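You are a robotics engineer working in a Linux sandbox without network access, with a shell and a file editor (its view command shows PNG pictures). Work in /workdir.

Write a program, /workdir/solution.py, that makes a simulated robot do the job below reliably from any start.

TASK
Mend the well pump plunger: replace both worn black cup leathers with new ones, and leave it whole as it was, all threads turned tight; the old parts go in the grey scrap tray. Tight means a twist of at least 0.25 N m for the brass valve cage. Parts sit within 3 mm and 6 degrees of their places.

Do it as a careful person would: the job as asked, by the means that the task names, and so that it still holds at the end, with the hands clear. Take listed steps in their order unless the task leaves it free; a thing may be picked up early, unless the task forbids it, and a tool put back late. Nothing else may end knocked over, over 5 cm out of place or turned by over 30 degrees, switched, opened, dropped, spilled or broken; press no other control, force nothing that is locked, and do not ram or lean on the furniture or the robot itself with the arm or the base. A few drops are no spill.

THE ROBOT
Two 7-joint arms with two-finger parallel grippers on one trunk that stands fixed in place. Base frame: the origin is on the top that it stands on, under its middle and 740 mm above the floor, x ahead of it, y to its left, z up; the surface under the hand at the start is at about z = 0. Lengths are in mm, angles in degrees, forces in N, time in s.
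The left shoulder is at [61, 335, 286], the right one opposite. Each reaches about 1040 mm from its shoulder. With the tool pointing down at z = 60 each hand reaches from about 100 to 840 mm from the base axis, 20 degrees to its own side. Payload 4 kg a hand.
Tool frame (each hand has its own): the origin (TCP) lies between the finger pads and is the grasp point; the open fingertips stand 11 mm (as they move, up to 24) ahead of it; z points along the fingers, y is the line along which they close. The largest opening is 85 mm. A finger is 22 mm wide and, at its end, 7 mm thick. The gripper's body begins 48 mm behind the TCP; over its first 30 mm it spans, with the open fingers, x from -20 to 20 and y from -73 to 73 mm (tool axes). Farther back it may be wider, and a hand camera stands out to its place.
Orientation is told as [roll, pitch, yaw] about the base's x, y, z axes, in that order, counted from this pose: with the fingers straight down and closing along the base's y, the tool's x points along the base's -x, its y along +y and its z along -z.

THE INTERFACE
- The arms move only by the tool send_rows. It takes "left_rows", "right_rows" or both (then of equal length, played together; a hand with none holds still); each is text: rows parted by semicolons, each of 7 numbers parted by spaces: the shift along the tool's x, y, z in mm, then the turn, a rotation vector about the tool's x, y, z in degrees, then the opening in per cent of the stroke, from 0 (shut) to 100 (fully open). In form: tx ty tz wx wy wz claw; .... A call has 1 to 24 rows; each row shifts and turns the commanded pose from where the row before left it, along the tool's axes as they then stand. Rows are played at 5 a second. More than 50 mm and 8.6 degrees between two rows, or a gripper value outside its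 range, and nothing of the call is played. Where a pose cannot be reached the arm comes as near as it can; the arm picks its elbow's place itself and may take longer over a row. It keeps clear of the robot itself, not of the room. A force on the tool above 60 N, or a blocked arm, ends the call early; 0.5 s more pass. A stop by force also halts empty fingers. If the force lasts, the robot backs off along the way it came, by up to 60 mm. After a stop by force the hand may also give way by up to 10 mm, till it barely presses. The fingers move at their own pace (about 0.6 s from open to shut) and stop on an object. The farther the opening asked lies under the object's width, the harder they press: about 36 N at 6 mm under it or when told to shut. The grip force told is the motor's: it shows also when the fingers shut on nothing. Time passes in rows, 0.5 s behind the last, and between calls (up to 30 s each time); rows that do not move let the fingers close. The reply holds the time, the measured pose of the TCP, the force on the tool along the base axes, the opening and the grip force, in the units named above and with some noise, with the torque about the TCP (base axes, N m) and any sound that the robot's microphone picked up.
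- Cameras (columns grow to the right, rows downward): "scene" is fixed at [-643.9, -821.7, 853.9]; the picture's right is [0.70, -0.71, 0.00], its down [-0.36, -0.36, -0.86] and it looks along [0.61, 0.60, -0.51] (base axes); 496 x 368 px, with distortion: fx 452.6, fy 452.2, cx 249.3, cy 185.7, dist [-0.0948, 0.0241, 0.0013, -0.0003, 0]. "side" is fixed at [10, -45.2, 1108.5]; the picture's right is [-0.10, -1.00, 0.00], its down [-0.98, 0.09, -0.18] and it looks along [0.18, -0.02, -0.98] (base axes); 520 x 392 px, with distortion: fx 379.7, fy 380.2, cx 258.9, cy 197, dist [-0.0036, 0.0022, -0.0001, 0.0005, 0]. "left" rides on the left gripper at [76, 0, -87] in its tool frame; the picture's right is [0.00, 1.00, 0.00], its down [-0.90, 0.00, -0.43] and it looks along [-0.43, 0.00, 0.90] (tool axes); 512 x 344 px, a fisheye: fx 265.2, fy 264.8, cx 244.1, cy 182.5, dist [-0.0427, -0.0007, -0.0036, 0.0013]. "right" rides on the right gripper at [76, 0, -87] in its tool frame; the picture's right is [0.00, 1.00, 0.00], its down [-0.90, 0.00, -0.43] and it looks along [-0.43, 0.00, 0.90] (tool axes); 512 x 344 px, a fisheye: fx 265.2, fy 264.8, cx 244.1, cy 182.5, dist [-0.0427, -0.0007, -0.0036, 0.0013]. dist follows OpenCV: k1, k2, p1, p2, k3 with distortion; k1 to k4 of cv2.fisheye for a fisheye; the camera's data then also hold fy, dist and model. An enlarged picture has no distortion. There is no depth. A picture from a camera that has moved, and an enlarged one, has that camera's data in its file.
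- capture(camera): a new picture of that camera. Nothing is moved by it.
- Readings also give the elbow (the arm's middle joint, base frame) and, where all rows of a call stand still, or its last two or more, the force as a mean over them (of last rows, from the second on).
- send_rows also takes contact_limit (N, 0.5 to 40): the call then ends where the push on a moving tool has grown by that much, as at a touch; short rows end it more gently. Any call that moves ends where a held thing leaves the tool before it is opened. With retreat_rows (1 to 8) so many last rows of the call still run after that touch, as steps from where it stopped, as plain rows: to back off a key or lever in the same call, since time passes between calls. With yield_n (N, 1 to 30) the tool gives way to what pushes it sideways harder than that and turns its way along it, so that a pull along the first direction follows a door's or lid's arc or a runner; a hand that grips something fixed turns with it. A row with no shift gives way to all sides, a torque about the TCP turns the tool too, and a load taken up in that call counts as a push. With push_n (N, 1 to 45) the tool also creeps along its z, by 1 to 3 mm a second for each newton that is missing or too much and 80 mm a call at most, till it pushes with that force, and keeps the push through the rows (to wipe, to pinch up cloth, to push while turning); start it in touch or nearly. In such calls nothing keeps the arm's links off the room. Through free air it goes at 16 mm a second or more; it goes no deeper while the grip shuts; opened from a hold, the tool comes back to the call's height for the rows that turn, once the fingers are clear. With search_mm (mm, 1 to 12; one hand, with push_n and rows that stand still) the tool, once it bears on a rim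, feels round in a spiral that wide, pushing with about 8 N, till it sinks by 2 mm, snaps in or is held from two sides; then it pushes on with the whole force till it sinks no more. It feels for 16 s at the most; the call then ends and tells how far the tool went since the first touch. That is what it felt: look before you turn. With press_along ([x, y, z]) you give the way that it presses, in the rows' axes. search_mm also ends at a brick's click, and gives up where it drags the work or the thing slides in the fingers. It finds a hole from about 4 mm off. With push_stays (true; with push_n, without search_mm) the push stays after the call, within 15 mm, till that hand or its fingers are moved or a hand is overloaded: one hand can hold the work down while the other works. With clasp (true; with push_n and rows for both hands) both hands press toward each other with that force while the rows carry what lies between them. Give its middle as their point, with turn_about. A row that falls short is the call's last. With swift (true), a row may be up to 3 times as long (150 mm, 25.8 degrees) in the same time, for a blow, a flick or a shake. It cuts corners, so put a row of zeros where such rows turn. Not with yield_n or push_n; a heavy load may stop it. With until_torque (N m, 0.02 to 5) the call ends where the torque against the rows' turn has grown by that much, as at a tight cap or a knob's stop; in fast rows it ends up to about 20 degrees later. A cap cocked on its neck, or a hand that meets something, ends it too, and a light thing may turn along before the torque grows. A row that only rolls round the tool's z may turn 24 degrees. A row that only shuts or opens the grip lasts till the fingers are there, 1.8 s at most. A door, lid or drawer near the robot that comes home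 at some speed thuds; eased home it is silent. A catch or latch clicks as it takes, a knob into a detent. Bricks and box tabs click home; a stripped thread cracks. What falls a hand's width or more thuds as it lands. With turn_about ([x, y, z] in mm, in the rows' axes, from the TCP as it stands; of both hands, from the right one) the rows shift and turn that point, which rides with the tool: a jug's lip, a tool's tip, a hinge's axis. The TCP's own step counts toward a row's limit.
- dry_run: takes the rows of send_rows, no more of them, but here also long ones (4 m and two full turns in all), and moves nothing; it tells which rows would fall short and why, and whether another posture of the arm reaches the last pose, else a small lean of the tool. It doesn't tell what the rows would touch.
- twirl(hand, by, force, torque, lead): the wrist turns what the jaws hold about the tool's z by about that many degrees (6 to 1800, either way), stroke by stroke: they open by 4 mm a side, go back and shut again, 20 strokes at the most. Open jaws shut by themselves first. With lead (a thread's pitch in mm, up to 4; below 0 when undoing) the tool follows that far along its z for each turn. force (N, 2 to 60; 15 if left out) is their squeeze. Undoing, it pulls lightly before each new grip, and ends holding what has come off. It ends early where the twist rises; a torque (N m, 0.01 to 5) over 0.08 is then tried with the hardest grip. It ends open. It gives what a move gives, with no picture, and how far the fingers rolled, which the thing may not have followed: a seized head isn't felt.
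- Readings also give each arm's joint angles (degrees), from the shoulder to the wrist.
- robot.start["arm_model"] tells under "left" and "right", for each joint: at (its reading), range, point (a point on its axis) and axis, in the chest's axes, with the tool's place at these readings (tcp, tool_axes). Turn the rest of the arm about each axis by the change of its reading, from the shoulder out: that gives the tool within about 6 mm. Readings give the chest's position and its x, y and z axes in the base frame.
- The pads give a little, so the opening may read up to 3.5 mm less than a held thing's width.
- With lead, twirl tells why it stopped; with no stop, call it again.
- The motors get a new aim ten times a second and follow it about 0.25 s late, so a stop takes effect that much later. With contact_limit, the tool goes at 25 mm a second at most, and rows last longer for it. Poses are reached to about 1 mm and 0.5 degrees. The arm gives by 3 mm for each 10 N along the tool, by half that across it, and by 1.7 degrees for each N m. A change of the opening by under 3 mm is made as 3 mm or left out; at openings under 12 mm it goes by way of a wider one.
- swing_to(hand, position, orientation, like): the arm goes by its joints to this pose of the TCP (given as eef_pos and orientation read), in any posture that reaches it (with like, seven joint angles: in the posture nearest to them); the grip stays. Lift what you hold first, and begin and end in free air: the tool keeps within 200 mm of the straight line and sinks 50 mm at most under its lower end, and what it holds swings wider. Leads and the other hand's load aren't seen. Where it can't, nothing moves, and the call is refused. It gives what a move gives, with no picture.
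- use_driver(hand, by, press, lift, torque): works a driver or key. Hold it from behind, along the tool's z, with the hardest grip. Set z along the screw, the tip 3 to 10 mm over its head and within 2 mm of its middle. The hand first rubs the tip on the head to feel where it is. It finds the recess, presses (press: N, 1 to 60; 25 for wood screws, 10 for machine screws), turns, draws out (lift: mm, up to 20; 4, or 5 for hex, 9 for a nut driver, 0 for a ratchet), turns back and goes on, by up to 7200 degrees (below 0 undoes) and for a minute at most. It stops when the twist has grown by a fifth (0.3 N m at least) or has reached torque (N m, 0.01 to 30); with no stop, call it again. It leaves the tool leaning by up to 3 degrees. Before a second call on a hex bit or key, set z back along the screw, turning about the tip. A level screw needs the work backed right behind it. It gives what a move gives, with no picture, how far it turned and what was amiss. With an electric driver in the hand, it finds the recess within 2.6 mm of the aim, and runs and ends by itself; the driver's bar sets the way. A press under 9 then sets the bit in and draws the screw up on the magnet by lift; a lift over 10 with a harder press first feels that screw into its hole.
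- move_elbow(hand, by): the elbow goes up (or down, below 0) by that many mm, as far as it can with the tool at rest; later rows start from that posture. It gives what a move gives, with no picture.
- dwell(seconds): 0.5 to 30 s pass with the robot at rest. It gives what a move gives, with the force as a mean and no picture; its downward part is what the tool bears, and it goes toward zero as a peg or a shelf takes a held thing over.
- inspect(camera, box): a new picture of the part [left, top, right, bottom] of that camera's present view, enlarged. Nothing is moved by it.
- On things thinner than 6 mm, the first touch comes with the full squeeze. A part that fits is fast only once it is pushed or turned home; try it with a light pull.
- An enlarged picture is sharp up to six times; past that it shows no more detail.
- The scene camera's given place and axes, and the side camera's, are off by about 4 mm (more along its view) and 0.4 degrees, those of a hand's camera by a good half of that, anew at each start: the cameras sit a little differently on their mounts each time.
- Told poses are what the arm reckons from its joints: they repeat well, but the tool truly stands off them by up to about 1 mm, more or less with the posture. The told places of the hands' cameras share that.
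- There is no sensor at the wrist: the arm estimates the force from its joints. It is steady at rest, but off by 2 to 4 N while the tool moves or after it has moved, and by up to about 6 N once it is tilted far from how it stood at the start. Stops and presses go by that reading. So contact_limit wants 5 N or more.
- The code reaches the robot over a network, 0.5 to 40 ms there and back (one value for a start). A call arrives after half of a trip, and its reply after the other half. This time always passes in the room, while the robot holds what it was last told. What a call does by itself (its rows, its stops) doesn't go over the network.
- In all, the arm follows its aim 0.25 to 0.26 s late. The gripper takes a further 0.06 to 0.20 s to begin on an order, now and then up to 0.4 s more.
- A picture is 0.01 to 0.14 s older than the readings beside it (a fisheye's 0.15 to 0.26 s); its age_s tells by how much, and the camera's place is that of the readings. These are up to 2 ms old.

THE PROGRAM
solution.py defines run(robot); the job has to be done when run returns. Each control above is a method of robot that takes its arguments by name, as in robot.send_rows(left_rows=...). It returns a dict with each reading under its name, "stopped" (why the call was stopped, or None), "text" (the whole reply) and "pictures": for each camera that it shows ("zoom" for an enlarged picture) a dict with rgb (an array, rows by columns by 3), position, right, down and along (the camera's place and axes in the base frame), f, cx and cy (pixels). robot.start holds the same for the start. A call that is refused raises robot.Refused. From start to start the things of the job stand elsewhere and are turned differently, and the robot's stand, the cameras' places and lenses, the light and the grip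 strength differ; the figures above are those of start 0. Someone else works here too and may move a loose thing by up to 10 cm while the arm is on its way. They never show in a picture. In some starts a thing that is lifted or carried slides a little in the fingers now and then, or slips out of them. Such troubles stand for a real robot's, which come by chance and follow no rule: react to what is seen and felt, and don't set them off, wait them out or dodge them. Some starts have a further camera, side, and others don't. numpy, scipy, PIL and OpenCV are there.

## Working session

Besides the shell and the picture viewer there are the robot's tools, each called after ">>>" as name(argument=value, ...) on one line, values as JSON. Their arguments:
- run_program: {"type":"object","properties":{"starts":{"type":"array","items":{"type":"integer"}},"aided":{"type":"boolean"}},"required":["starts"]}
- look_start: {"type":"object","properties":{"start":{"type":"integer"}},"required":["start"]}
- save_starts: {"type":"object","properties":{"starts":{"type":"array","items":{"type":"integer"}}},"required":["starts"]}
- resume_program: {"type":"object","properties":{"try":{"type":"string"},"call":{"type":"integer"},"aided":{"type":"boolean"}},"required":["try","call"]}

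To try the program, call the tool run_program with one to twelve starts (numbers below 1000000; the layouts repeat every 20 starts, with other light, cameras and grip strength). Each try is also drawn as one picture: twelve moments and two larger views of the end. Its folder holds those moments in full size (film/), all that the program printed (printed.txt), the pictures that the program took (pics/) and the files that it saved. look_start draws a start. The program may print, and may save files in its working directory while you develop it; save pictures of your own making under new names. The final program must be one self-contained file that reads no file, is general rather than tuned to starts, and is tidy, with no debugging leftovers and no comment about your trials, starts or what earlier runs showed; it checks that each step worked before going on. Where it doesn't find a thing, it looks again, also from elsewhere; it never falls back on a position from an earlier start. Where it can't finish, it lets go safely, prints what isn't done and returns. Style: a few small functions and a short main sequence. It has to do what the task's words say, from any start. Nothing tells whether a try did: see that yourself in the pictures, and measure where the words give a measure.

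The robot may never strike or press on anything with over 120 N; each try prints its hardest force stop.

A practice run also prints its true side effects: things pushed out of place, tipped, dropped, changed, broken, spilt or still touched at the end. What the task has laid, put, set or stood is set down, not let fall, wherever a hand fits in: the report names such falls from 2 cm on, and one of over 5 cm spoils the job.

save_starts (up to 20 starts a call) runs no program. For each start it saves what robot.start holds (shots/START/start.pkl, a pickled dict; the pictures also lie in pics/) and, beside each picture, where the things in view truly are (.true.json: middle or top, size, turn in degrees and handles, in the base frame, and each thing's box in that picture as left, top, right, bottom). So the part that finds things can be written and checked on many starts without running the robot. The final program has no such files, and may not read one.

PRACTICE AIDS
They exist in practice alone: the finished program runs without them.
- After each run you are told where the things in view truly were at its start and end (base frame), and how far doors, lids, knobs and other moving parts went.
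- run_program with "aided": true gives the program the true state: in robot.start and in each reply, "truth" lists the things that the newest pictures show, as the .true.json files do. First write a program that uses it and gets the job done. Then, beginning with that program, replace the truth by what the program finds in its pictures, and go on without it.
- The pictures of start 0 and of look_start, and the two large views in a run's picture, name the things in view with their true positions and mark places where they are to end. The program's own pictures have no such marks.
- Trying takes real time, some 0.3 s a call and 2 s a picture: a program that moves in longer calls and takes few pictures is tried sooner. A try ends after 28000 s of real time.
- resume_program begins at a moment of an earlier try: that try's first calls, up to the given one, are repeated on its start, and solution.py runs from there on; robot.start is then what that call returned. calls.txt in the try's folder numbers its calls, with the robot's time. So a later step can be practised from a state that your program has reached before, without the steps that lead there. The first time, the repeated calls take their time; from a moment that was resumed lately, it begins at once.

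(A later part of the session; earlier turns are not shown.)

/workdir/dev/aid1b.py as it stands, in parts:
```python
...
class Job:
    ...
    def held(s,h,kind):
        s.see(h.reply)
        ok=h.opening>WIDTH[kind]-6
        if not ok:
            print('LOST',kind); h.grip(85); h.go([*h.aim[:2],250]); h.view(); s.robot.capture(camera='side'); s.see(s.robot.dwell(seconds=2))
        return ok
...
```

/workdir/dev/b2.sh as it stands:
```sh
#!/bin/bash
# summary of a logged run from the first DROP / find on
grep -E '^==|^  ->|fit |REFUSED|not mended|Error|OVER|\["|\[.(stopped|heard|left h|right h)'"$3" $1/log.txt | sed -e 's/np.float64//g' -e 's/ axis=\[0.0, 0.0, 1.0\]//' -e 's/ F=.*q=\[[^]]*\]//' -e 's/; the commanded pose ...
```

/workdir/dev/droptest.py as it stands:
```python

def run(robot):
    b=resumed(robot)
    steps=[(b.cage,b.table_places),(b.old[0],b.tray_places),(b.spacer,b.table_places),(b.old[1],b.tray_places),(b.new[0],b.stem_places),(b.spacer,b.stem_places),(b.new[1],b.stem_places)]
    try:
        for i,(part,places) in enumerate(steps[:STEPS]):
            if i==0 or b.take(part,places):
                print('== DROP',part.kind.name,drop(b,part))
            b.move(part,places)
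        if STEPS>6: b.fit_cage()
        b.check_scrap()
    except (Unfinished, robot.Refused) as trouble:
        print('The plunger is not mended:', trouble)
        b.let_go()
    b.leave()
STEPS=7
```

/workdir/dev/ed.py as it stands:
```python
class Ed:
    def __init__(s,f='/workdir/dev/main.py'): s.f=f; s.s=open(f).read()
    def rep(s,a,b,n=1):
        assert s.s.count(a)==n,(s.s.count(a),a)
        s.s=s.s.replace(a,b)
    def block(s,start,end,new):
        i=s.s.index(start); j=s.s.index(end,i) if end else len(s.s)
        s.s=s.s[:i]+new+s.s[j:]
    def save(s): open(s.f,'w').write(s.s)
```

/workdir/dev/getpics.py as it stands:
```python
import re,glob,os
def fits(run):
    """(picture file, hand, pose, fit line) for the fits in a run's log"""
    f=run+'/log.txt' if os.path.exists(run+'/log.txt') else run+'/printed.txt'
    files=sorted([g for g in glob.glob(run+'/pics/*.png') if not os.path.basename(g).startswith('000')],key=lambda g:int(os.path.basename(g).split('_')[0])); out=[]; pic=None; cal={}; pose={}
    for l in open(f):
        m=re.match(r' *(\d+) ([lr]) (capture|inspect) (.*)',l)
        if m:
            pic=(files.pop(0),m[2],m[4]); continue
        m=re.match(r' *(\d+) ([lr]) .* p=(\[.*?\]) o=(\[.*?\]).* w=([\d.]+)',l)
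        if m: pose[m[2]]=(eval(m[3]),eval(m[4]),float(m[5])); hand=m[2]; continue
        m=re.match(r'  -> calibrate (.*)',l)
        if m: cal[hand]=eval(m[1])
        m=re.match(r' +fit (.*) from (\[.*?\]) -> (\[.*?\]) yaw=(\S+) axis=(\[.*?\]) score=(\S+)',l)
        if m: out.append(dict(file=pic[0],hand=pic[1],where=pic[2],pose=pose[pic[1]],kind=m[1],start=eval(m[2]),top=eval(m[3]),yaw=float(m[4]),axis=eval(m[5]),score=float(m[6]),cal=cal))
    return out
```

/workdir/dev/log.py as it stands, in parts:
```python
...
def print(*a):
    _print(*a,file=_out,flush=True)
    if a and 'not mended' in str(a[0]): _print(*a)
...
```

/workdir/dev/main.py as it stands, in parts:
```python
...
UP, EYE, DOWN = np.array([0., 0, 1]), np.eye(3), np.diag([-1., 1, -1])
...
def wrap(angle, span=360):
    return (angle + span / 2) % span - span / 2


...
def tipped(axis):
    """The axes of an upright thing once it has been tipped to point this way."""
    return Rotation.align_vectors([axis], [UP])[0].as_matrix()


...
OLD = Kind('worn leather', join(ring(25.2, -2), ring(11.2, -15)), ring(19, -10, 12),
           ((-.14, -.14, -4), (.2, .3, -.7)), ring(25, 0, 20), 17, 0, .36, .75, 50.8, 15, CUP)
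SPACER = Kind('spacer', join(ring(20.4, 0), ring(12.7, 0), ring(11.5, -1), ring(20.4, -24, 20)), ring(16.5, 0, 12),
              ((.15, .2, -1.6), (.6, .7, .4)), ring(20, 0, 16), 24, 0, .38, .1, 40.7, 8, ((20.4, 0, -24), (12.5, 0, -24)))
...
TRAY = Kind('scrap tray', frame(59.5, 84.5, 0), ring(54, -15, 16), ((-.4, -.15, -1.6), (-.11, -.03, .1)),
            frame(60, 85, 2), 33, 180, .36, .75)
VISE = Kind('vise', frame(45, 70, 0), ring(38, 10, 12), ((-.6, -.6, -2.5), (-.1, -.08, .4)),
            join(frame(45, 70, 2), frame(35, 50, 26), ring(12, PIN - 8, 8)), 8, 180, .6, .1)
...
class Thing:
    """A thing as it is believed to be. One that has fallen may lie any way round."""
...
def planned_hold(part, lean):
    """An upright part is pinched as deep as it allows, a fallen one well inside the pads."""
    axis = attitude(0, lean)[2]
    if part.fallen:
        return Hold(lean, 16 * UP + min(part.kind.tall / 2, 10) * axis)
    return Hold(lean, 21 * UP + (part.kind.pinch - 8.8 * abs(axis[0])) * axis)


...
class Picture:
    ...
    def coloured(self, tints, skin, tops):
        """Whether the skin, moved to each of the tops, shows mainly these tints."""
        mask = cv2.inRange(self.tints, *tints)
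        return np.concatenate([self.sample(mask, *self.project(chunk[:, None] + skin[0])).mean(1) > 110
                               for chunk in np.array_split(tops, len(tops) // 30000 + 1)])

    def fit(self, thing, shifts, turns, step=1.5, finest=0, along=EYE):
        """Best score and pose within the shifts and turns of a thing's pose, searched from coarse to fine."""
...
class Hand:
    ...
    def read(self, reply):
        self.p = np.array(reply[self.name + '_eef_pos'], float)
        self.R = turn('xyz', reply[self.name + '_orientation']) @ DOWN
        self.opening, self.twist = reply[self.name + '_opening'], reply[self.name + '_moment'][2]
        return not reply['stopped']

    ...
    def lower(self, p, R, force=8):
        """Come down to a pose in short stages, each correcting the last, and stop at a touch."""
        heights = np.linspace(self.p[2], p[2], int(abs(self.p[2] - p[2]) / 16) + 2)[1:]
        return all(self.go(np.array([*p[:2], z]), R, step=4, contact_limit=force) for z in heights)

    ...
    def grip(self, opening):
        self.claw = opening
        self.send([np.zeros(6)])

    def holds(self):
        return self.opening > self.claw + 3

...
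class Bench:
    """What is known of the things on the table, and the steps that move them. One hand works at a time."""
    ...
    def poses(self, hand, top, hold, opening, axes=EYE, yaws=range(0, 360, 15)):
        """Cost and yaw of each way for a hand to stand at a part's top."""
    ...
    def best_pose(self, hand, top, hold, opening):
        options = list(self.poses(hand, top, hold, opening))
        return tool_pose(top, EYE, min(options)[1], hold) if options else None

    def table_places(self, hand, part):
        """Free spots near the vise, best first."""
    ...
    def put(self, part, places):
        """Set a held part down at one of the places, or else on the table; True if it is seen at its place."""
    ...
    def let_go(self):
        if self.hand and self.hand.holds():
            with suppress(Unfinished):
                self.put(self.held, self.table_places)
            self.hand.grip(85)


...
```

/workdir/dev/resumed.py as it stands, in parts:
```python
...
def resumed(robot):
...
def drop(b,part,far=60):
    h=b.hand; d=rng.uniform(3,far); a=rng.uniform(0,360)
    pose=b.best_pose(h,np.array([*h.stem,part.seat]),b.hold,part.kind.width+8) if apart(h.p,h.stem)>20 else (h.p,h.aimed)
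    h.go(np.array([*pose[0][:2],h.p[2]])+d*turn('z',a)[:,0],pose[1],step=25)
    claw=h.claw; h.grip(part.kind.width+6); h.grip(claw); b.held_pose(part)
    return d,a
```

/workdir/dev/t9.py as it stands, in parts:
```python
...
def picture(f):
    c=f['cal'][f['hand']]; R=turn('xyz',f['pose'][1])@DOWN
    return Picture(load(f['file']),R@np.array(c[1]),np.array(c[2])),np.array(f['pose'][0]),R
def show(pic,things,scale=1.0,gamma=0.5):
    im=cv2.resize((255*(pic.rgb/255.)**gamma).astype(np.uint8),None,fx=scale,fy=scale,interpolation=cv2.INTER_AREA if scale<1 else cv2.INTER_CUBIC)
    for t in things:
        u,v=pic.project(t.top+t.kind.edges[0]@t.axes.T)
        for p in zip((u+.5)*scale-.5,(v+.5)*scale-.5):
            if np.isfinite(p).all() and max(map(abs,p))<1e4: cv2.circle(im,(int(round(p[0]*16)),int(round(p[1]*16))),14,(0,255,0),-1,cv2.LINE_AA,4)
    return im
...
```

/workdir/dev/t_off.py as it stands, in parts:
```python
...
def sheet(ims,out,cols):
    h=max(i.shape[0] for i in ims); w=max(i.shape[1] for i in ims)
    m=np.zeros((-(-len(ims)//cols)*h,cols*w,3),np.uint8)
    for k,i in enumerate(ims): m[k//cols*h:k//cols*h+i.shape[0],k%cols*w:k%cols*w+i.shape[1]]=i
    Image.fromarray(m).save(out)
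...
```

```bash
cd /workdir && grep -hE 'fit worn leather from \[[^]]*, (93|65)\.0\]' runs/01[23]_*/log.txt runs/03*/log.txt | sed -E 's/.*, ([0-9.]+)\] -> \[[^,]*, [^,]*, ([0-9.]+)\].*score=([0-9.]+).*/\1 \2 \3/' | sort | awk '{printf "%s>%s(%s) ",$1,$2,$3}'; echo; grep -hE 'fit spacer from \[[^]]*, 76\.0\]' runs/01[23]_*/log.txt | sed -E 's/.*, ([0-9.]+)\] -> \[[^,]*, [^,]*, ([0-9.]+)\].*score=([0-9.]+).*/\1 \2 \3/' | sort | awk '{printf "%s(%s) ",$2,$3}'; echo;  grep -hE 'fit new leather from \[[^]]*, (93|65)\.0\]' runs/01[23]_*/log.txt | sed -E 's/.*, ([0-9.]+)\] -> \[[^,]*, [^,]*, ([0-9.]+)\].*score=([0-9.]+).*/\1 \2 \3/' | sort | awk '{printf "%s>%s(%s) ",$1,$2,$3}'
```

```text
65.0>62.0(0.55) 65.0>63.5(0.50) 65.0>65.8(0.58) 65.0>65.8(0.58) 65.0>66.5(0.51) 65.0>66.5(0.51) 65.0>66.5(0.58) 65.0>66.5(0.58) 65.0>66.5(0.59) 65.0>66.5(0.59) 65.0>67.2(0.43) 65.0>67.2(0.51) 65.0>67.2(0.55) 65.0>67.2(0.62) 65.0>68.0(0.58) 65.0>68.0(0.60) 65.0>68.0(0.62) 65.0>68.8(0.52) 65.0>68.8(0.54) 93.0>100.5(0.44) 93.0>102.8(0.48) 93.0>104.2(0.42) 93.0>104.2(0.45) 93.0>104.2(0.46) 93.0>104.2(0.47) 93.0>104.2(0.51) 93.0>85.5(0.39) 93.0>92.2(0.46) 93.0>92.2(0.46) 93.0>92.2(0.47) 93.0>93.0(0.43) 93.0>93.0(0.45) 93.0>93.0(0.47) 93.0>93.0(0.48) 93.0>93.0(0.66) 93.0>94.5(0.54) 93.0>94.5(0.54) 93.0>94.5(0.57) 93.0>94.5(0.59) 93.0>94.5(0.59) 93.0>94.5(0.60) 93.0>94.5(0.63) 93.0>95.2(0.55) 93.0>95.2(0.56) 93.0>95.2(0.57) 93.0>95.2(0.58) 93.0>95.2(0.61) 93.0>95.2(0.66) 93.0>96.0(0.43) 93.0>96.8(0.42) 93.0>97.5(0.39) 93.0>97.5(0.48) 93.0>98.2(0.46) 93.0>98.2(0.48) 
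74.4(0.63) 74.8(0.65) 74.9(0.71) 75.1(0.63) 75.2(0.58) 75.2(0.60) 75.2(0.65) 75.2(0.65) 75.3(0.58) 75.3(0.61) 75.5(0.57) 75.5(0.75) 75.9(0.64) 76.0(0.54) 76.1(0.61) 76.3(0.61) 76.5(0.62) 76.7(0.53) 76.7(0.56) 76.8(0.48) 76.8(0.55) 76.8(0.55) 76.8(0.62) 76.8(0.65) 76.9(0.45) 76.9(0.51) 76.9(0.52) 76.9(0.55) 77.0(0.56) 77.0(0.56) 77.0(0.61) 77.1(0.52) 77.1(0.60) 77.1(0.61) 77.2(0.52) 77.2(0.52) 77.2(0.63) 77.3(0.50) 77.3(0.57) 
65.0>63.4(0.68) 65.0>63.5(0.76) 65.0>63.6(0.78) 65.0>63.8(0.72) 65.0>63.8(0.75) 65.0>63.9(0.70) 65.0>64.2(0.79) 65.0>64.7(0.65) 65.0>64.9(0.70) 65.0>65.0(0.73) 65.0>65.3(0.75) 65.0>65.3(0.77) 65.0>65.3(0.78) 65.0>65.4(0.65) 65.0>65.4(0.75) 65.0>65.4(0.80) 65.0>65.5(0.64) 65.0>65.5(0.82) 65.0>65.7(0.79) 93.0>90.9(0.91) 93.0>91.4(0.89) 93.0>91.6(0.85) 93.0>91.8(0.83) 93.0>91.9(0.84) 93.0>92.1(0.90) 93.0>92.4(0.90) 93.0>92.8(0.79) 93.0>92.8(0.79) 93.0>92.8(0.84) 93.0>92.9(0.75) 93.0>93.1(0.89) 93.0>93.2(0.76) 93.0>93.3(0.78) 93.0>93.4(0.90) 93.0>93.5(0.86) 93.0>93.5(0.90) 93.0>93.7(0.82) 93.0>93.9(0.86) 
```

```bash
cd /workdir && cat dev/t24.py dev/t_off.py dev/t9.py | head -80; ls runs/013_start44/pics | head -20; grep -B2 -E 'fit worn leather from \[[^]]*, 93\.0\] -> \[[^]]*, 10[0-9]\.' runs/01[23]_*/log.txt | cut -c1-200
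```

```text
import re,glob,numpy as np,collections
D=collections.defaultdict(list)
for f in sorted(glob.glob('runs/01[23]_*/log.txt')):
    where='';last=None;survey=0
    for l in open(f):
        m=re.match(r' *\d+ [lr] (capture|inspect) (.*)',l)
        if m: where=m[2]
        if l.startswith('== move'): survey=1
        m=re.match(r' +fit (.*) from .* -> \[.*, (\S+)\] yaw.*score=(\S+)',l)
        if m:
            last=(m[1],float(m[3]))
            if 'find' not in where and float(m[3])>.3: D[(m[1],where.split('<')[-1],'stem' if float(m[2])>60 else 'table')].append(float(m[3]))
        if l.startswith('  -> find found'): D[(last[0],'find',survey)].append(last[1])
for k,v in sorted(D.items(),key=str): print(k,len(v),np.round(np.percentile(v,[0,10,50,100]),2))
import sys,json,glob,time,re
sys.path.insert(0,'/workdir/dev')
from see import *
from PIL import Image
def load(f):
    f=f.replace('.png','').replace('.json','')
    d=json.load(open(f+'.json'))
    d={k:(np.array(v) if isinstance(v,list) else v) for k,v in d.items()}
    d['rgb']=np.array(Image.open(f+'.png').convert('RGB')); return d
def show(pic,items,scale=1.0,gamma=0.7):
    im=cv2.resize((255*(pic['rgb']/255.)**gamma).astype(np.uint8),None,fx=scale,fy=scale,interpolation=cv2.INTER_CUBIC)
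    for shape,at,R in items:
        u,v=project(pic,at+shape[0]@R.T)
        for p in zip((u+.5)*scale-.5,(v+.5)*scale-.5):
            if np.isfinite(p).all() and max(map(abs,p))<1e4: cv2.circle(im,(int(round(p[0]*16)),int(round(p[1]*16))),20,(0,255,0),-1,cv2.LINE_AA,4)
    return im
def sheet(ims,out,cols):
    h=max(i.shape[0] for i in ims); w=max(i.shape[1] for i in ims)
    m=np.zeros((-(-len(ims)//cols)*h,cols*w,3),np.uint8)
    for k,i in enumerate(ims): m[k//cols*h:k//cols*h+i.shape[0],k%cols*w:k%cols*w+i.shape[1]]=i
    Image.fromarray(m).save(out)
def truth(s):
    things={}
    for f in glob.glob(f'/workdir/shots/{s%20}/pics/*.true.json'):
        for t in json.load(open(f))['things']: things[(t['name'],tuple(t.get('centre',t.get('top'))))]=t
    by={}
    for (n,c),t in things.items(): by.setdefault(n,[]).append(t)
    return by
def tool(pic):
    A=np.array([pic['right'],pic['down'],pic['along']])
    return A
def run_pics(d):
    """pictures of a run with hand name and pose, from the log"""
    lines=[l for l in open(d+'/printed.txt') if re.match(r'[lr] (zoom|view) ',l)]
    files=[f for f in sorted(glob.glob(d+'/pics/*.png')) if not f.split('/')[-1].startswith('000') and re.search('(zoom|left|right).png',f)]
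    out=[]
    files=files[len(files)-len(lines):]
    for l,f in zip(lines,files):
        pic=load(f); pic['file']=f; pic['hand']=l[0]
        pic['p']=np.array(eval(re.search(r'p=(\[.*?\])',l)[1])); pic['R']=turn('xyz',eval(re.search(r' o=(\[.*?\])',l)[1]))@DOWN
        pic['w']=float(re.search(r' w=([\d.]+)',l)[1]); pic['g']=float(re.search(r' g=([\d.]+)',l)[1])
        out.append(pic)
    return out
def sight(pic,at):
    z=np.asarray(at,float)-pic['position']; z/=np.linalg.norm(z)
    x=np.cross(pic['down'],z); x/=np.linalg.norm(x)
    return np.c_[x,np.cross(z,x),z]
def calib(pics,c):
    A=[];b=[]
    ms=[locate(p,SHAPES['cage'],[*c,80],(8,8,6,30),1.5,0.05)[0]+58*UP for p in pics]
    z=np.mean([m[2] for m in ms])
    for p,m in zip(pics,ms):
        d=m-p['position']; m=m+d*(z-m[2])/d[2]
        A.append(np.c_[EYE[:,:2],-p['R']]); b.append(m-138*UP)
    x,res,*_=np.linalg.lstsq(np.vstack(A),np.concatenate(b),rcond=None)
    return x[:2],x[2:],np.vstack(A)@x-np.concatenate(b)
import sys,time; sys.path.insert(0,'/workdir/dev')
from main import *
from t_off import load,truth,sheet
from getpics import fits
def picture(f):
    c=f['cal'][f['hand']]; R=turn('xyz',f['pose'][1])@DOWN
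    return Picture(load(f['file']),R@np.array(c[1]),np.array(c[2])),np.array(f['pose'][0]),R
def show(pic,things,scale=1.0,gamma=0.5):
    im=cv2.resize((255*(pic.rgb/255.)**gamma).astype(np.uint8),None,fx=scale,fy=scale,interpolation=cv2.INTER_AREA if scale<1 else cv2.INTER_CUBIC)
    for t in things:
000_left.json
000_left.png
000_right.json
000_right.png
000_scene.json
000_scene.png
000_side.json
000_side.png
001_right.json
001_right.png
002_left.json
002_left.png
010_right.json
010_right.png
012_zoom.json
012_zoom.png
015_right.json
015_right.png
017_zoom.json
017_zoom.png
runs/013_start44/log.txt- 148 l go<travel<take               t=203.9 p=[209.4, -0.6, 179.6] o=[0.2, -0.1, 74.8] F=[-0.1, 0.2, -0.7] M=[-0.07, -0.06, 0.06] w=64.4 q=[101, 20, 47, 114, -18, 53, 60] 
runs/013_start44/log.txt- 150 l inspect zoom<look<still_there
runs/013_start44/log.txt:       fit worn leather from [209.6, -0.3, 93.0] -> [209.6, 0.5, 104.2] yaw=-0.0 axis=[0.0, 0.0, 1.0] score=0.45 tint=[-0.03, -0.01, -1.61] cpu=0.0
--
runs/013_start50/log.txt- 150 l go<travel<take               t=210.0 p=[210.0, -49.6, 178.6] o=[0.0, 0.4, 75.2] F=[-0.5, 0.1, 0.7] M=[-0.03, -0.13, -0.02] w=65.5 q=[103, 27, 49, 106, -24, 57, 62] 
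runs/013_start50/log.txt- 152 l inspect zoom<look<still_there
runs/013_start50/log.txt:       fit worn leather from [210.1, -50.5, 93.0] -> [210.1, -49.8, 104.2] yaw=-0.0 axis=[0.0, 0.0, 1.0] score=0.46 tint=[-0.02, 0.0, -1.47] cpu=0.1
--
runs/013_start52/log.txt- 148 l go<travel<take               t=204.0 p=[309.9, -1.1, 179.2] o=[-0.3, 0.3, 89.9] F=[-0.8, 1.2, 0.9] M=[-0.14, -0.05, 0.03] w=65.5 q=[86, 27, 46, 105, -23, 57, 60] 
runs/013_start52/log.txt- 150 l inspect zoom<look<still_there
runs/013_start52/log.txt:       fit worn leather from [310.3, 0.5, 93.0] -> [310.3, 1.2, 104.2] yaw=-0.0 axis=[0.0, 0.0, 1.0] score=0.42 tint=[-0.05, -0.03, -1.53] cpu=0.1
--
runs/013_start53/log.txt- 150 l go<travel<take               t=199.7 p=[259.4, -0.6, 178.8] o=[0.3, 0.0, 75.2] F=[0.5, -0.3, 0.1] M=[-0.01, -0.08, -0.02] w=65.5 q=[91, 23, 44, 110, -20, 55, 67] 
runs/013_start53/log.txt- 152 l inspect zoom<look<still_there
runs/013_start53/log.txt:       fit worn leather from [260.1, 0.4, 93.0] -> [260.1, 1.1, 104.2] yaw=-0.0 axis=[0.0, 0.0, 1.0] score=0.47 tint=[-0.04, -0.02, -1.62] cpu=0.0
--
runs/013_start55/log.txt- 149 l go<travel<take               t=209.9 p=[159.8, 48.5, 178.7] o=[0.1, -0.1, 75.4] F=[1.2, -0.1, 0.8] M=[0.22, 0.24, 0.01] w=65.1 q=[92, 9, 25, 124, -5, 48, 41] 
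runs/013_start55/log.txt- 151 l inspect zoom<look<still_there
runs/013_start55/log.txt:       fit worn leather from [159.6, 48.5, 93.0] -> [159.6, 48.5, 102.8] yaw=-0.0 axis=[0.0, 0.0, 1.0] score=0.48 tint=[-0.0, 0.0, -1.83] cpu=0.1
--
runs/013_start56/log.txt- 153 r go<travel<take               t=223.3 p=[310.7, -101.0, 178.8] o=[0.0, -0.2, -89.9] F=[-0.1, -0.4, 0.8] M=[-0.02, 0.02, -0.05] w=65.2 q=[42, 14, 0, 117, 0, 49, 48] 
runs/013_start56/log.txt- 155 r inspect zoom<look<still_there
runs/013_start56/log.txt:       fit worn leather from [309.8, -100.3, 93.0] -> [309.8, -101.1, 100.5] yaw=-0.0 axis=[0.0, 0.0, 1.0] score=0.44 tint=[0.03, 0.01, -2.32] cpu=0.0
```

```bash
cd /workdir && cat dev/getpics.py; cat > dev/t26.py <<'EOF'
import sys; sys.path.insert(0,'/workdir/dev')
from t9 import *
import glob
ims=[]
for run in sorted(glob.glob('runs/01[23]_*')):
    F=[f for f in fits(run) if f['kind']=='worn leather' and f['frm'][2] in (93,65)][:2] if glob.glob(run+'/log.txt') else []
    for f in F:
        P,p,R=picture(f); t=Thing(OLD,np.array(f['frm']))
        s0,a=P.fit(t,(1,1,0),(0,0,0)); s1,b=P.fit(t,(1,1,9),(0,0,0))
        prof=[P.fit(Thing(OLD,t.top+dz*UP),(1,1,0),(0,0,0))[0] for dz in range(-9,13,3)]
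        print(run[5:],f['frm'][2],f'fixed {s0:.2f} free {s1:.2f} z {b.top[2]:.0f}',np.round(prof,2),P.coloured(OLD.tints,OLD.skin,t.top[None]))
        if abs(b.top[2]-t.top[2])>5: ims+= [show(P,[a],.6,.5),show(P,[b],.6,.5)]
sheet(ims[:8],'pics/a.png',4)
EOF
```

```text
import re,glob,os
def fits(run):
    """(picture file, hand, pose, fit line) for the fits in a run's log"""
    f=run+'/log.txt' if os.path.exists(run+'/log.txt') else run+'/printed.txt'
    files=sorted([g for g in glob.glob(run+'/pics/*.png') if not os.path.basename(g).startswith('000')],key=lambda g:int(os.path.basename(g).split('_')[0])); out=[]; pic=None; cal={}; pose={}
    for l in open(f):
        m=re.match(r' *(\d+) ([lr]) (capture|inspect) (.*)',l)
        if m:
            pic=(files.pop(0),m[2],m[4]); continue
        m=re.match(r' *(\d+) ([lr]) .* p=(\[.*?\]) o=(\[.*?\]).* w=([\d.]+)',l)
        if m: pose[m[2]]=(eval(m[3]),eval(m[4]),float(m[5])); hand=m[2]; continue
        m=re.match(r'  -> calibrate (.*)',l)
        if m: cal[hand]=eval(m[1])
        m=re.match(r' +fit (.*) from (\[.*?\]) -> (\[.*?\]) yaw=(\S+) axis=(\[.*?\]) score=(\S+)',l)
        if m: out.append(dict(file=pic[0],hand=pic[1],where=pic[2],pose=pose[pic[1]],kind=m[1],start=eval(m[2]),top=eval(m[3]),yaw=float(m[4]),axis=eval(m[5]),score=float(m[6]),cal=cal))
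    return out
```

```bash
cd /workdir && sed -i "s/f\['frm'\]/f['start']/g" dev/t26.py && python dev/t26.py
```

```text
012_start41 93.0 fixed 0.64 free 0.64 z 93 [0.25 0.25 0.33 0.64 0.53 0.34 0.38 0.44] [ True]
012_start41 65.0 fixed 0.55 free 0.58 z 66 [0.23 0.24 0.32 0.55 0.5  0.39 0.17 0.15] [ True]
012_start42 93.0 fixed 0.57 free 0.59 z 94 [0.25 0.31 0.39 0.57 0.53 0.33 0.37 0.44] [ True]
012_start42 65.0 fixed 0.51 free 0.60 z 66 [0.27 0.26 0.32 0.51 0.52 0.44 0.19 0.13] [ True]
012_start43 93.0 fixed 0.55 free 0.61 z 94 [0.26 0.26 0.44 0.55 0.58 0.4  0.41 0.45] [ True]
012_start43 65.0 fixed 0.53 free 0.55 z 67 [0.24 0.27 0.32 0.53 0.49 0.37 0.17 0.16] [ True]
012_start45 93.0 fixed 0.59 free 0.62 z 94 [0.27 0.3  0.34 0.59 0.57 0.34 0.37 0.44] [ True]
012_start45 65.0 fixed 0.52 free 0.52 z 65 [0.24 0.25 0.45 0.52 0.47 0.3  0.17 0.1 ] [ True]
012_start46 93.0 fixed 0.53 free 0.60 z 94 [0.29 0.28 0.29 0.53 0.51 0.39 0.43 0.44] [ True]
012_start46 65.0 fixed 0.45 free 0.61 z 66 [0.3  0.26 0.23 0.45 0.49 0.21 0.19 0.1 ] [ True]
012_start47 93.0 fixed 0.59 free 0.59 z 93 [0.27 0.26 0.36 0.59 0.51 0.34 0.39 0.46] [ True]
012_start47 65.0 fixed 0.53 free 0.57 z 66 [0.24 0.26 0.35 0.53 0.48 0.28 0.17 0.1 ] [ True]
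012_start48 93.0 fixed 0.52 free 0.52 z 93 [0.27 0.31 0.29 0.52 0.44 0.35 0.38 0.49] [ True]
012_start48 65.0 fixed 0.48 free 0.49 z 64 [0.22 0.26 0.37 0.48 0.42 0.26 0.18 0.1 ] [ True]
013_start44 93.0 fixed 0.50 free 0.45 z 104 [0.23 0.24 0.43 0.5  0.56 0.42 0.44 0.45] [ True]
013_start44 65.0 fixed 0.52 free 0.56 z 63 [0.24 0.29 0.55 0.52 0.46 0.28 0.18 0.12] [ True]
013_start49 93.0 fixed 0.53 free 0.63 z 95 [0.28 0.26 0.36 0.53 0.58 0.42 0.39 0.47] [ True]
013_start49 65.0 fixed 0.53 free 0.58 z 67 [0.26 0.27 0.36 0.53 0.56 0.35 0.19 0.11] [ True]
013_start50 93.0 fixed 0.49 free 0.46 z 104 [0.24 0.28 0.45 0.49 0.56 0.41 0.44 0.46] [ True]
013_start50 65.0 fixed 0.33 free 0.51 z 66 [0.24 0.25 0.19 0.33 0.46 0.25 0.18 0.14] [ True]
013_start51 93.0 fixed 0.50 free 0.55 z 95 [0.25 0.29 0.35 0.5  0.51 0.39 0.39 0.46] [ True]
013_start51 65.0 fixed 0.48 free 0.54 z 69 [0.25 0.28 0.4  0.48 0.51 0.41 0.15 0.14] [ True]
013_start52 93.0 fixed 0.52 free 0.41 z 104 [0.23 0.29 0.33 0.52 0.51 0.38 0.4  0.43] [ True]
013_start52 65.0 fixed 0.43 free 0.51 z 70 [0.2  0.23 0.28 0.43 0.5  0.4  0.16 0.14] [ True]
013_start53 93.0 fixed 0.49 free 0.46 z 104 [0.24 0.26 0.44 0.49 0.59 0.4  0.42 0.49] [ True]
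013_start53 65.0 fixed 0.47 free 0.58 z 66 [0.26 0.25 0.36 0.47 0.56 0.3  0.16 0.13] [ True]
013_start54 93.0 fixed 0.51 free 0.58 z 96 [0.26 0.23 0.41 0.51 0.58 0.43 0.44 0.48] [ True]
013_start54 65.0 fixed 0.53 free 0.58 z 66 [0.22 0.25 0.35 0.53 0.56 0.35 0.18 0.12] [ True]
013_start55 93.0 fixed 0.50 free 0.48 z 102 [0.27 0.26 0.45 0.5  0.52 0.41 0.48 0.47] [ True]
013_start55 65.0 fixed 0.47 free 0.55 z 67 [0.25 0.32 0.4  0.47 0.54 0.25 0.19 0.13] [ True]
013_start56 93.0 fixed 0.53 free 0.44 z 100 [0.33 0.38 0.39 0.53 0.5  0.37 0.43 0.41] [ True]
013_start56 65.0 fixed 0.40 free 0.44 z 67 [0.25 0.26 0.34 0.4  0.42 0.27 0.17 0.15] [ True]
013_start57 93.0 fixed 0.52 free 0.58 z 95 [0.24 0.27 0.49 0.52 0.54 0.36 0.42 0.48] [ True]
013_start57 65.0 fixed 0.47 free 0.58 z 68 [0.24 0.23 0.32 0.47 0.58 0.37 0.16 0.13] [ True]
013_start58 93.0 fixed 0.53 free 0.57 z 95 [0.21 0.25 0.53 0.53 0.56 0.38 0.4  0.43] [ True]
013_start58 65.0 fixed 0.54 free 0.60 z 67 [0.25 0.29 0.31 0.54 0.6  0.37 0.16 0.16] [ True]
013_start59 93.0 fixed 0.51 free 0.58 z 95 [0.23 0.28 0.51 0.51 0.55 0.35 0.41 0.46] [ True]
013_start59 65.0 fixed 0.43 free 0.63 z 68 [0.22 0.26 0.26 0.43 0.63 0.48 0.18 0.16] [ True]
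```

View /workdir/pics/a.png

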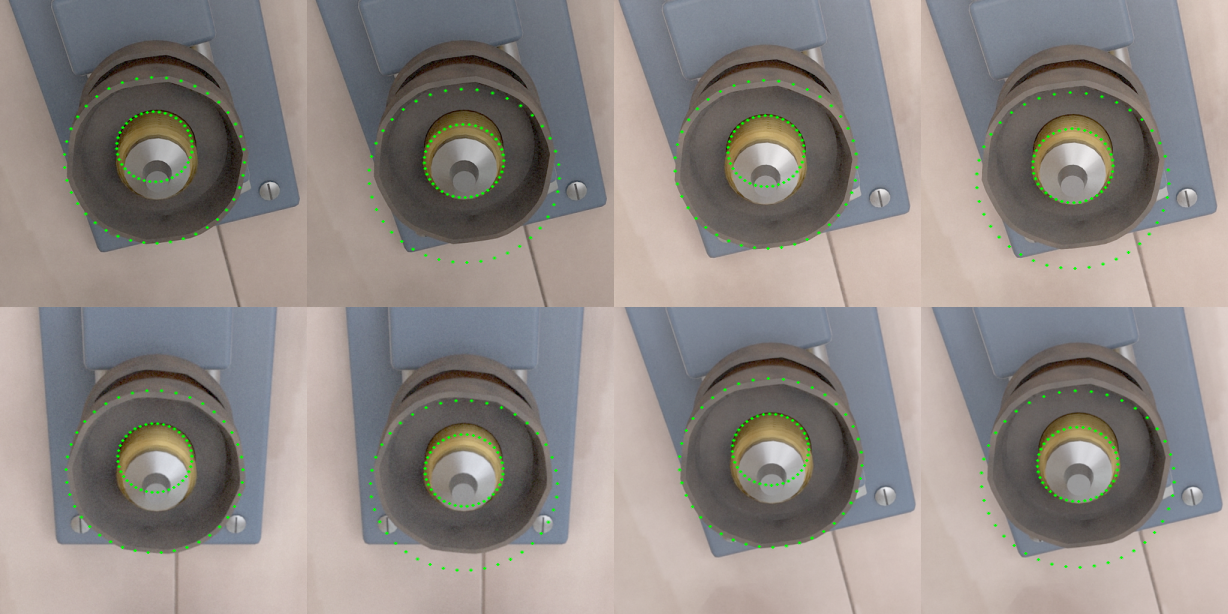

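```bash
cd /workdir && for s in 44 55 57; do echo "--- $s"; grep -E '^== |put False|take False|left the|thud' runs/013_start$s/log.txt | sed -e 's/ F=.*q=\[[^]]*\]//' | cut -c1-150 | tr '\n' ';' ; echo; done
cat > dev/e8.py <<'EOF'
from ed import Ed
e=Ed()
e.rep('''thing.top, shifts = np.array([*hand.stem, thing.top[2]]), (1, 1, 9)''','''thing.top, shifts = np.array([*hand.stem, thing.top[2]]), (1, 1, 3 if kind is OLD else 9)''')
e.block("    def let_go(self):","\n\ndef run(robot)",'''    def let_go(self):
        """Set down what is still held, on a free spot or else right where it is."""
        hand = self.hand
        if hand and hand.holds():
            with suppress(Unfinished):
                self.put(self.held, self.table_places)
            if hand.holds():
                hand.lower(hand.p * (1, 1, 0), hand.aimed)
                hand.grip(self.held.kind.width + 14)
''')
e.save()
EOF
cd dev && python e8.py && cd .. && cat > dev/t27.py <<'EOF'
import sys; sys.path.insert(0,'/workdir/dev')
from main import *
class H(Hand):
    def __init__(s,name):
        s.name=name; s.side=1 if name=='left' else -1; s.shoulder=np.array([60,335*s.side,286.])
def bench(c):
    b=Bench.__new__(Bench); b.hands=[H('right'),H('left')]; b.hand=b.hands[1]
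    b.vise=Thing(VISE,np.array([*c,8.])); b.tray=Thing(TRAY,np.array([c[0]+10,c[1]-250,33.]))
    b.old=[Thing(OLD),Thing(OLD)]; b.things=[b.vise,b.tray]; b.misses=[]
    return b
if __name__=='__main__':
    b=bench((260,0)); axis=np.array([.75,-.67,.01]); axis/=np.linalg.norm(axis)
    for sg in 1,-1:
        part=Thing(SPACER,np.array([393,45,20])+12*axis*sg,tipped(axis*sg),fallen=True)
        for hand in b.hands:
            goals=b.table_places(hand,part)[:2]
            for lean in range(-60,61,15):
                hold=planned_hold(part,lean); o=list(b.poses(hand,part.top,hold,55,part.axes))
                if o: print(sg,hand.name,lean,min(o),[b.best_pose(hand,g,hold,49) is not None for g in goals])
EOF
python dev/t27.py
```

```text
--- 44
== find vise;== find scrap tray;== find new leather;== find new leather;== move valve cage;== move worn leather;== move spacer;== move worn leather;== move new leather;== move spacer; 256 l go<rise<take                 t=332.2 p=[299.5, -106.7, 104.8] o=[-0.3, -0.1, 45.3] ['stopped in row 4 (left hand): the held thing left the tool;  -> take False;== find spacer;== move new leather;== move valve cage;== find scrap tray;
--- 55
== find vise;== find scrap tray;== find new leather;== find new leather;== move valve cage;== move worn leather;== move spacer;== move worn leather;== move new leather;== move spacer;== move new leather; 301 r go<carry<put                 t=405.8 p=[75.1, 85.2, 140.6] o=[0.2, -15.0, -46.1] ['heard: thud', 'stopped in row 4 (right hand): the held thing;  -> put False;== find new leather;== move valve cage;== find scrap tray;
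--- 57
== find vise;== find scrap tray;== find new leather;== find new leather;== move valve cage;== move worn leather;== move spacer; 182 l go<rise<take                 t=239.2 p=[308.8, 50.0, 119.2] o=[-0.3, 0.0, 89.8] ['stopped in row 7 (left hand): the held thing left the tool; t;  -> take False;== find spacer;== move worn leather;== move new leather;== move spacer;== move new leather;== move valve cage;== find scrap tray;
1 right -60 (np.float64(-21.80302131722722), 345) [False, False]
-1 right -60 (np.float64(-4.156746209269791), 135) [False, False]
-1 right 45 (np.float64(-10.614841951249385), 315) [True, True]
-1 right 60 (np.float64(-13.808439253494189), 300) [True, True]
-1 left -60 (np.float64(-12.64036503543852), 120) [False, False]
```

```bash
cd /workdir && cat > dev/e9.py <<'EOF'
from ed import Ed
e=Ed()
e.rep('''min(part.kind.tall / 2, 10) * axis''','''min(part.kind.tall / 2, 12) * axis''')
e.rep('''        axis = seen.axes[:, 2]
        if part.kind in (OLD, SPACER):  # either end will do for their top
            axis = axis * np.sign(axis @ (part.axes[:, 2] + 3 * UP))
''','''        axis = seen.axes[:, 2] * (np.sign(seen.axes[:, 2] @ part.axes[:, 2]) if part.kind in EITHER_WAY_UP else 1)
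''')
e.rep('''WAYS = [turn''','''EITHER_WAY_UP = OLD, SPACER
WAYS = [turn''')
e.block("        options, opening = [], part.kind.width + 14\n","        if not options:",'''        options, opening = [], part.kind.width + 14
        leans, yaws = (0, 15, -15, 30, -30), range(0, 360, part.kind.period or 15)
        if part.fallen:
            leans, yaws = range(-180, 180, 15) if part.kind in EITHER_WAY_UP else range(-60, 61, 15), range(0, 360, 15)
        for hand in self.hands:
            goals = places(hand, part)[:2]
            for lean in leans:
                hold, upright = planned_hold(part, lean), planned_hold(part, wrap(lean, 180))
                fits = any(self.best_pose(hand, goal, upright, opening - 6) for goal in goals)
                if part.fallen and not fits:
                    continue
                extra = .4 * abs(upright.lean) + 4 * (hand is not self.hand) + 40 * (not fits)
                for cost, yaw in self.poses(hand, part.top, hold, opening, part.axes, yaws):
                    failed = sum(h is hand and abs(wrap(y - yaw)) < 40 for h, y in self.misses)
                    options.append((cost + extra + 20 * failed, hand, yaw, hold))
''')
e.rep('''            self.held, part.lost = part, True
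''','''            self.held, self.hold, part.lost = part, planned_hold(part, wrap(self.hold.lean, 180)), True
''')
e.save()
EOF
cd dev && python e9.py && cd .. && python - <<'EOF'
s=open('dev/droptest.py').read()
s=s.replace("print('== DROP',part.kind.name,drop(b,part))","print('== DROP',part.kind.name,drop(b,part))")
open('dev/droptest.py','w').write(s)
s=open('dev/resumed.py').read()
s=s.replace("rng.uniform(3,far)","rng.uniform(8,far)")
open('dev/resumed.py','w').write(s)
EOF
cat dev/main.py dev/resumed.py dev/droptest.py dev/log.py > solution.py; python -c "import solution"
```

```text
(no output)
```

>>> resume_program(try="013_start53", call=135, aided=true)

```text
start 53: the program ran to its end; ended at 711 s after 330 calls; force stops 0; side effects: none; picture: runs/034_start53/film.png
truly, at the start (base frame, mm): new tan cup leather middle [310.0, 138.0, 9.0], turned -146.0 degrees; bronze spacer middle [260.0, 0.0, 64.0], turned -90.0 degrees; new tan cup leather middle [169.0, 246.0, 9.0], turned 72.0 degrees; brass valve cage middle [260.0, 0.0, 109.0], turned -90.0 degrees; worn black cup leather middle [260.0, 0.0, 57.0], turned -90.0 degrees; worn black cup leather middle [260.0, 0.0, 84.0], turned -90.0 degrees; well scrap top [270.0, -250.0, 4.0], turned -90.0 degrees; pump plunger leaflet middle [515.0, -117.0, 133.0], turned -85.0 degrees; pump cylinder middle [660.0, 450.0, 135.0], turned -90.0 degrees; grey scrap tray middle [270.0, -250.0, 17.0], turned -90.0 degrees
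truly, at the end (base frame, mm): new tan cup leather middle [443.0, 181.0, 9.0], turned 111.0 degrees; bronze spacer middle [268.0, 1.0, 99.0], turned -94.0 degrees; new tan cup leather middle [169.0, 246.0, 9.0], turned 72.0 degrees; brass valve cage middle [317.0, 229.0, 29.0], turned -86.0 degrees; worn black cup leather middle [260.0, 0.0, 57.0], turned -90.0 degrees; worn black cup leather middle [271.0, -214.0, 13.0], turned 10.0 degrees; well scrap top [270.0, -250.0, 4.0], turned -90.0 degrees
The plunger is not mended: the spacer did not get to its place
```

```bash
cd /workdir; dev/b2.sh runs/034_start53 170 '|TRUTH (bronze|new)' | head -150
```

```text
 TRUTH new tan cup leather [([310.0, 138.0, 9.0], -146.0, 0), ([169.0, 246.0, 9.0], 72.0, 0)]
 TRUTH bronze spacer [([260.0, 0.0, 64.0], -90.0, 0)]
 TRUTH new tan cup leather [([443.0, 181.0, 9.0], 111.0, 0)]
== DROP valve cage (58.87095626186712, 74.90649259543196)
== move valve cage
== find valve cage
 fit valve cage from [-102.5, 235.0, 58.0] -> [-101.9, 233.8, 58.0] yaw=54.0 score=0.25
 fit valve cage from [265.0, 165.0, 58.0] -> [264.4, 164.4, 58.0] yaw=12.0 score=0.23
 fit valve cage from [432.5, 167.5, 58.0] -> [433.1, 168.1, 58.0] yaw=19.7 score=0.22
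 fit valve cage from [242.5, 205.0, 58.0] -> [243.1, 204.4, 58.0] yaw=4.3 score=0.20
 fit FALLEN valve cage from [252.0, 198.1, 22.0] -> [249.7, 205.8, 18.1] axis=[0.62, -0.76, -0.18] score=0.60
 -> find found
 -> grasp ('right', 315, -60)
 fit FALLEN valve cage from [249.7, 205.8, 18.1] -> [250.4, 205.5, 16.9] axis=[0.63, -0.77, -0.11] score=0.40
 fit FALLEN valve cage from [250.4, 205.5, 16.9] -> [249.7, 209.7, 8.2] axis=[0.59, -0.56, -0.58] score=0.25
 -> take False
== find valve cage
 fit valve cage from [240.0, 215.0, 58.0] -> [240.0, 216.2, 58.0] yaw=36.8 score=0.35
 fit valve cage from [430.0, 185.0, 58.0] -> [429.4, 185.6, 58.0] yaw=34.3 score=0.24
 fit valve cage from [637.5, 430.0, 58.0] -> [638.1, 430.0, 58.0] yaw=35.2 score=0.18
 fit valve cage from [240.0, 216.2, 58.0] -> [240.5, 216.2, 58.0] yaw=33.4 score=0.22
 fit FALLEN valve cage from [251.5, 203.2, 22.0] -> [250.1, 205.2, 18.2] axis=[0.62, -0.76, -0.17] score=0.60
 -> find found
 -> grasp ('right', 330, -60)
 fit FALLEN valve cage from [250.1, 205.2, 18.2] -> [250.1, 206.9, 18.8] axis=[0.62, -0.75, -0.22] score=0.33
 -> take False
== find valve cage
 fit valve cage from [240.0, 215.0, 58.0] -> [239.4, 215.6, 58.0] yaw=40.3 score=0.32
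 fit valve cage from [435.0, 182.5, 58.0] -> [436.2, 183.8, 58.0] yaw=2.5 score=0.29
 fit valve cage from [637.5, 430.0, 58.0] -> [636.2, 430.6, 58.0] yaw=41.2 score=0.18
 fit valve cage from [239.4, 215.6, 58.0] -> [241.0, 216.0, 58.0] yaw=30.1 score=0.23
 fit valve cage from [436.2, 183.8, 58.0] -> [438.8, 183.2, 58.0] yaw=-6.6 score=0.20
 fit FALLEN valve cage from [251.6, 203.3, 22.0] -> [250.2, 205.4, 18.2] axis=[0.62, -0.76, -0.17] score=0.63
 -> find found
 -> grasp ('right', 330, -60)
 fit FALLEN valve cage from [250.2, 205.4, 18.2] -> [249.3, 206.2, 21.9] axis=[0.62, -0.74, -0.25] score=0.36
 -> take False
== find valve cage
 fit valve cage from [240.0, 215.0, 58.0] -> [240.0, 215.6, 58.0] yaw=37.7 score=0.38
 fit valve cage from [437.5, 185.0, 58.0] -> [436.2, 184.4, 58.0] yaw=10.3 score=0.29
 fit valve cage from [637.5, 430.0, 58.0] -> [637.5, 430.0, 58.0] yaw=25.7 score=0.18
 fit valve cage from [240.0, 215.6, 58.0] -> [241.8, 215.5, 58.0] yaw=40.1 score=0.22
 fit valve cage from [436.2, 184.4, 58.0] -> [437.3, 182.5, 58.0] yaw=9.2 score=0.20
 fit FALLEN valve cage from [251.8, 203.4, 22.0] -> [250.2, 204.8, 16.4] axis=[0.64, -0.76, -0.15] score=0.57
 -> find found
 -> grasp ('right', 315, -60)
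 fit FALLEN valve cage from [250.2, 204.8, 16.4] -> [248.8, 205.9, 22.4] axis=[0.58, -0.77, -0.25] score=0.42
 fit FALLEN valve cage from [248.8, 205.9, 22.4] -> [250.0, 206.1, 18.0] axis=[0.64, -0.75, -0.17] score=0.42
 -> take True
 86 r go<lower<set_down            t=342.6 p=[308.0, 218.9, 57.8] o=[-0.3, -60.1, 30.1] ["stopped in row 3: touch
 -> set_down True
 fit valve cage from [320.0, 225.8, 58.0] -> [318.8, 230.0, 58.0] yaw=4.2 score=0.95
 -> put True
 -> move done
 -> grasp ('left', 75, 0)
 fit worn leather from [260.1, 0.4, 93.0] -> [260.1, -0.4, 95.2] yaw=-0.0 score=0.53
 -> take True
== DROP worn leather (33.06363259007686, 220.37030352798007)
== move worn leather
== find worn leather
 fit worn leather from [95.0, -27.5, 17.0] -> [95.0, -26.9, 17.0] yaw=-0.0 score=0.90
 fit worn leather from [40.0, 370.0, 17.0] -> [40.6, 369.4, 17.0] yaw=-0.0 score=0.34
 fit worn leather from [637.5, 425.0, 17.0] -> [636.9, 425.0, 17.0] yaw=-0.0 score=0.28
 fit worn leather from [295.0, 535.0, 17.0] -> [295.0, 535.0, 17.0] yaw=-0.0 score=0.21
 fit worn leather from [95.0, -26.9, 17.0] -> [93.5, -25.4, 17.0] yaw=-0.0 score=0.78
 -> find found
 -> grasp ('left', 135, -15)
 fit worn leather from [93.5, -25.4, 17.0] -> [94.2, -23.9, 17.0] yaw=-0.0 score=0.66
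 fit worn leather from [94.2, -23.9, 17.0] -> [93.5, -23.1, 17.0] yaw=-0.0 score=0.67
 -> take True
 fit scrap tray from [271.4, -249.1, 33.0] -> [272.1, -249.8, 33.0] yaw=-0.0 score=0.54
 fit worn leather from [271.7, -214.7, 140.8] -> [271.1, -215.3, 134.4] yaw=45.1 axis=[-0.0, 0.0, 1.0] score=0.39
 -> look_in_hand ((-15.0), [-2.88, -0.03, 6.99])
 135 l go<lower<set_down            t=402.7 p=[268.5, -217.3, 28.4] o=[0.0, -15.3, 45.2] ["stopped in row 3: touch
 -> set_down True
 fit worn leather from [271.8, -214.0, 21.0] -> [272.5, -213.3, 21.0] yaw=45.2 score=0.67
 -> put True
 -> move done
 -> grasp ('left', 75, 0)
 fit spacer from [260.1, 0.4, 76.0] -> [259.8, 0.3, 77.2] yaw=-0.0 score=0.60
 TRUTH bronze spacer [([261.0, 0.0, 64.0], -90.0, 0)]
 TRUTH bronze spacer [([261.0, 0.0, 126.0], -90.0, 0)]
 -> take True
 TRUTH bronze spacer [([269.0, 5.0, 126.0], -91.0, 0)]
 TRUTH bronze spacer [([268.0, 1.0, 99.0], -94.0, 36)]
== DROP spacer (9.693940903064355, 30.64819126632688)
== move spacer
== find spacer
 fit spacer from [260.1, 0.4, 76.0] -> [260.0, 0.6, 89.1] yaw=-0.0 score=0.10
 fit spacer from [317.5, 225.0, 24.0] -> [318.8, 222.5, 24.0] yaw=-0.0 score=0.35
 fit spacer from [318.8, 222.5, 24.0] -> [316.0, 224.2, 24.0] yaw=-0.0 score=0.24
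 fit FALLEN spacer from [434.0, 164.8, 22.0] -> [447.6, 169.0, 44.0] axis=[0.09, -0.1, 0.99] score=0.66
 -> find found
 -> grasp ('left', 30, 0)
 fit FALLEN spacer from [447.6, 169.0, 44.0] -> [434.8, 171.2, 43.3] axis=[0.05, -0.07, 1.0] score=0.59
 -> take False
 -> grasp ('left', 30, 0)
 fit FALLEN spacer from [434.8, 171.2, 43.3] -> [435.7, 173.5, 36.2] axis=[-0.15, 0.01, 0.99] score=0.65
 fit FALLEN spacer from [435.7, 173.5, 36.2] -> [433.3, 173.0, 27.7] axis=[-0.03, 0.04, 1.0] score=0.53
 -> take False
== find spacer
 fit spacer from [445.0, 175.0, 24.0] -> [446.2, 176.2, 24.0] yaw=-0.0 score=0.47
 fit spacer from [335.0, 225.0, 24.0] -> [335.0, 225.0, 24.0] yaw=-0.0 score=0.27
 fit spacer from [446.2, 176.2, 24.0] -> [446.4, 177.1, 24.0] yaw=-0.0 score=0.30
 fit spacer from [335.0, 225.0, 24.0] -> [327.4, 223.0, 24.0] yaw=-0.0 score=0.17
 fit FALLEN spacer from [445.0, 182.7, 22.0] -> [449.1, 171.1, 46.0] axis=[0.12, -0.04, 0.99] score=0.65
 -> find found
 -> grasp ('right', 330, 0)
 fit FALLEN spacer from [449.1, 171.1, 46.0] -> [435.9, 183.8, 37.8] axis=[0.03, 0.05, 1.0] score=0.63
 -> take False
 -> grasp ('right', 330, 0)
 fit FALLEN spacer from [435.9, 183.8, 37.8] -> [430.1, 190.5, 43.2] axis=[-0.02, -0.06, 1.0] score=0.63
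 fit FALLEN spacer from [430.1, 190.5, 43.2] -> [430.0, 190.0, 32.2] axis=[0.04, 0.02, 1.0] score=0.53
 -> take False
== find spacer
 fit spacer from [432.5, 170.0, 24.0] -> [433.1, 170.0, 24.0] yaw=-0.0 score=0.41
 fit spacer from [637.5, -85.0, 24.0] -> [640.0, -86.9, 24.0] yaw=-0.0 score=0.39
 fit spacer from [433.1, 170.0, 24.0] -> [437.9, 172.2, 24.0] yaw=-0.0 score=0.36
 fit spacer from [640.0, -86.9, 24.0] -> [642.7, -86.3, 24.0] yaw=-0.0 score=0.22
 fit FALLEN spacer from [443.8, 180.5, 22.0] -> [443.1, 192.1, 40.0] axis=[-0.02, -0.0, 1.0] score=0.68
 -> find found
 -> grasp ('right', 210, 15)
 fit FALLEN spacer from [443.1, 192.1, 40.0] -> [448.4, 185.1, 36.7] axis=[0.01, 0.05, 1.0] score=0.67
 fit FALLEN spacer from [448.4, 185.1, 36.7] -> [449.9, 185.6, 31.9] axis=[0.1, -0.03, 0.99] score=0.63
 -> take False
== find spacer
 fit spacer from [642.5, -87.5, 24.0] -> [641.9, -86.2, 24.0] yaw=-0.0 score=0.38
 fit spacer from [432.5, 170.0, 24.0] -> [433.1, 170.0, 24.0] yaw=-0.0 score=0.37
 fit spacer from [641.9, -86.2, 24.0] -> [644.8, -84.9, 24.0] yaw=-0.0 score=0.23
 fit spacer from [433.1, 170.0, 24.0] -> [438.0, 172.2, 24.0] yaw=-0.0 score=0.38
 fit FALLEN spacer from [443.9, 180.8, 22.0] -> [443.2, 194.0, 43.6] axis=[0.05, -0.03, 1.0] score=0.63
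 -> find found
 -> grasp ('left', 135, 15)
 fit FALLEN spacer from [443.2, 194.0, 43.6] -> [448.9, 179.3, 40.7] axis=[0.1, -0.25, 0.96] score=0.66
 -> take False
 -> grasp ('left', 135, 15)
 fit FALLEN spacer from [448.9, 179.3, 40.7] -> [450.7, 171.9, 40.8] axis=[0.13, -0.05, 0.99] score=0.64
 fit FALLEN spacer from [450.7, 171.9, 40.8] -> [450.3, 172.5, 26.5] axis=[0.06, -0.11, 0.99] score=0.62
 -> take False
== find spacer
 fit spacer from [447.5, 175.0, 24.0] -> [447.5, 175.0, 24.0] yaw=-0.0 score=0.46
 fit spacer from [335.0, 225.0, 24.0] -> [335.0, 226.9, 24.0] yaw=-0.0 score=0.29
 fit spacer from [447.5, 175.0, 24.0] -> [447.4, 175.9, 24.0] yaw=-0.0 score=0.30
 fit spacer from [335.0, 226.9, 24.0] -> [324.6, 234.7, 24.0] yaw=-0.0 score=0.13
 fit FALLEN spacer from [444.9, 181.1, 22.0] -> [449.2, 171.0, 46.4] axis=[0.11, -0.04, 0.99] score=0.62
 -> find found
 -> grasp ('left', 225, 15)
 fit FALLEN spacer from [449.2, 171.0, 46.4] -> [449.9, 182.7, 36.0] axis=[0.02, 0.04, 1.0] score=0.66
 -> take False
 -> grasp ('left', 210, 15)
```

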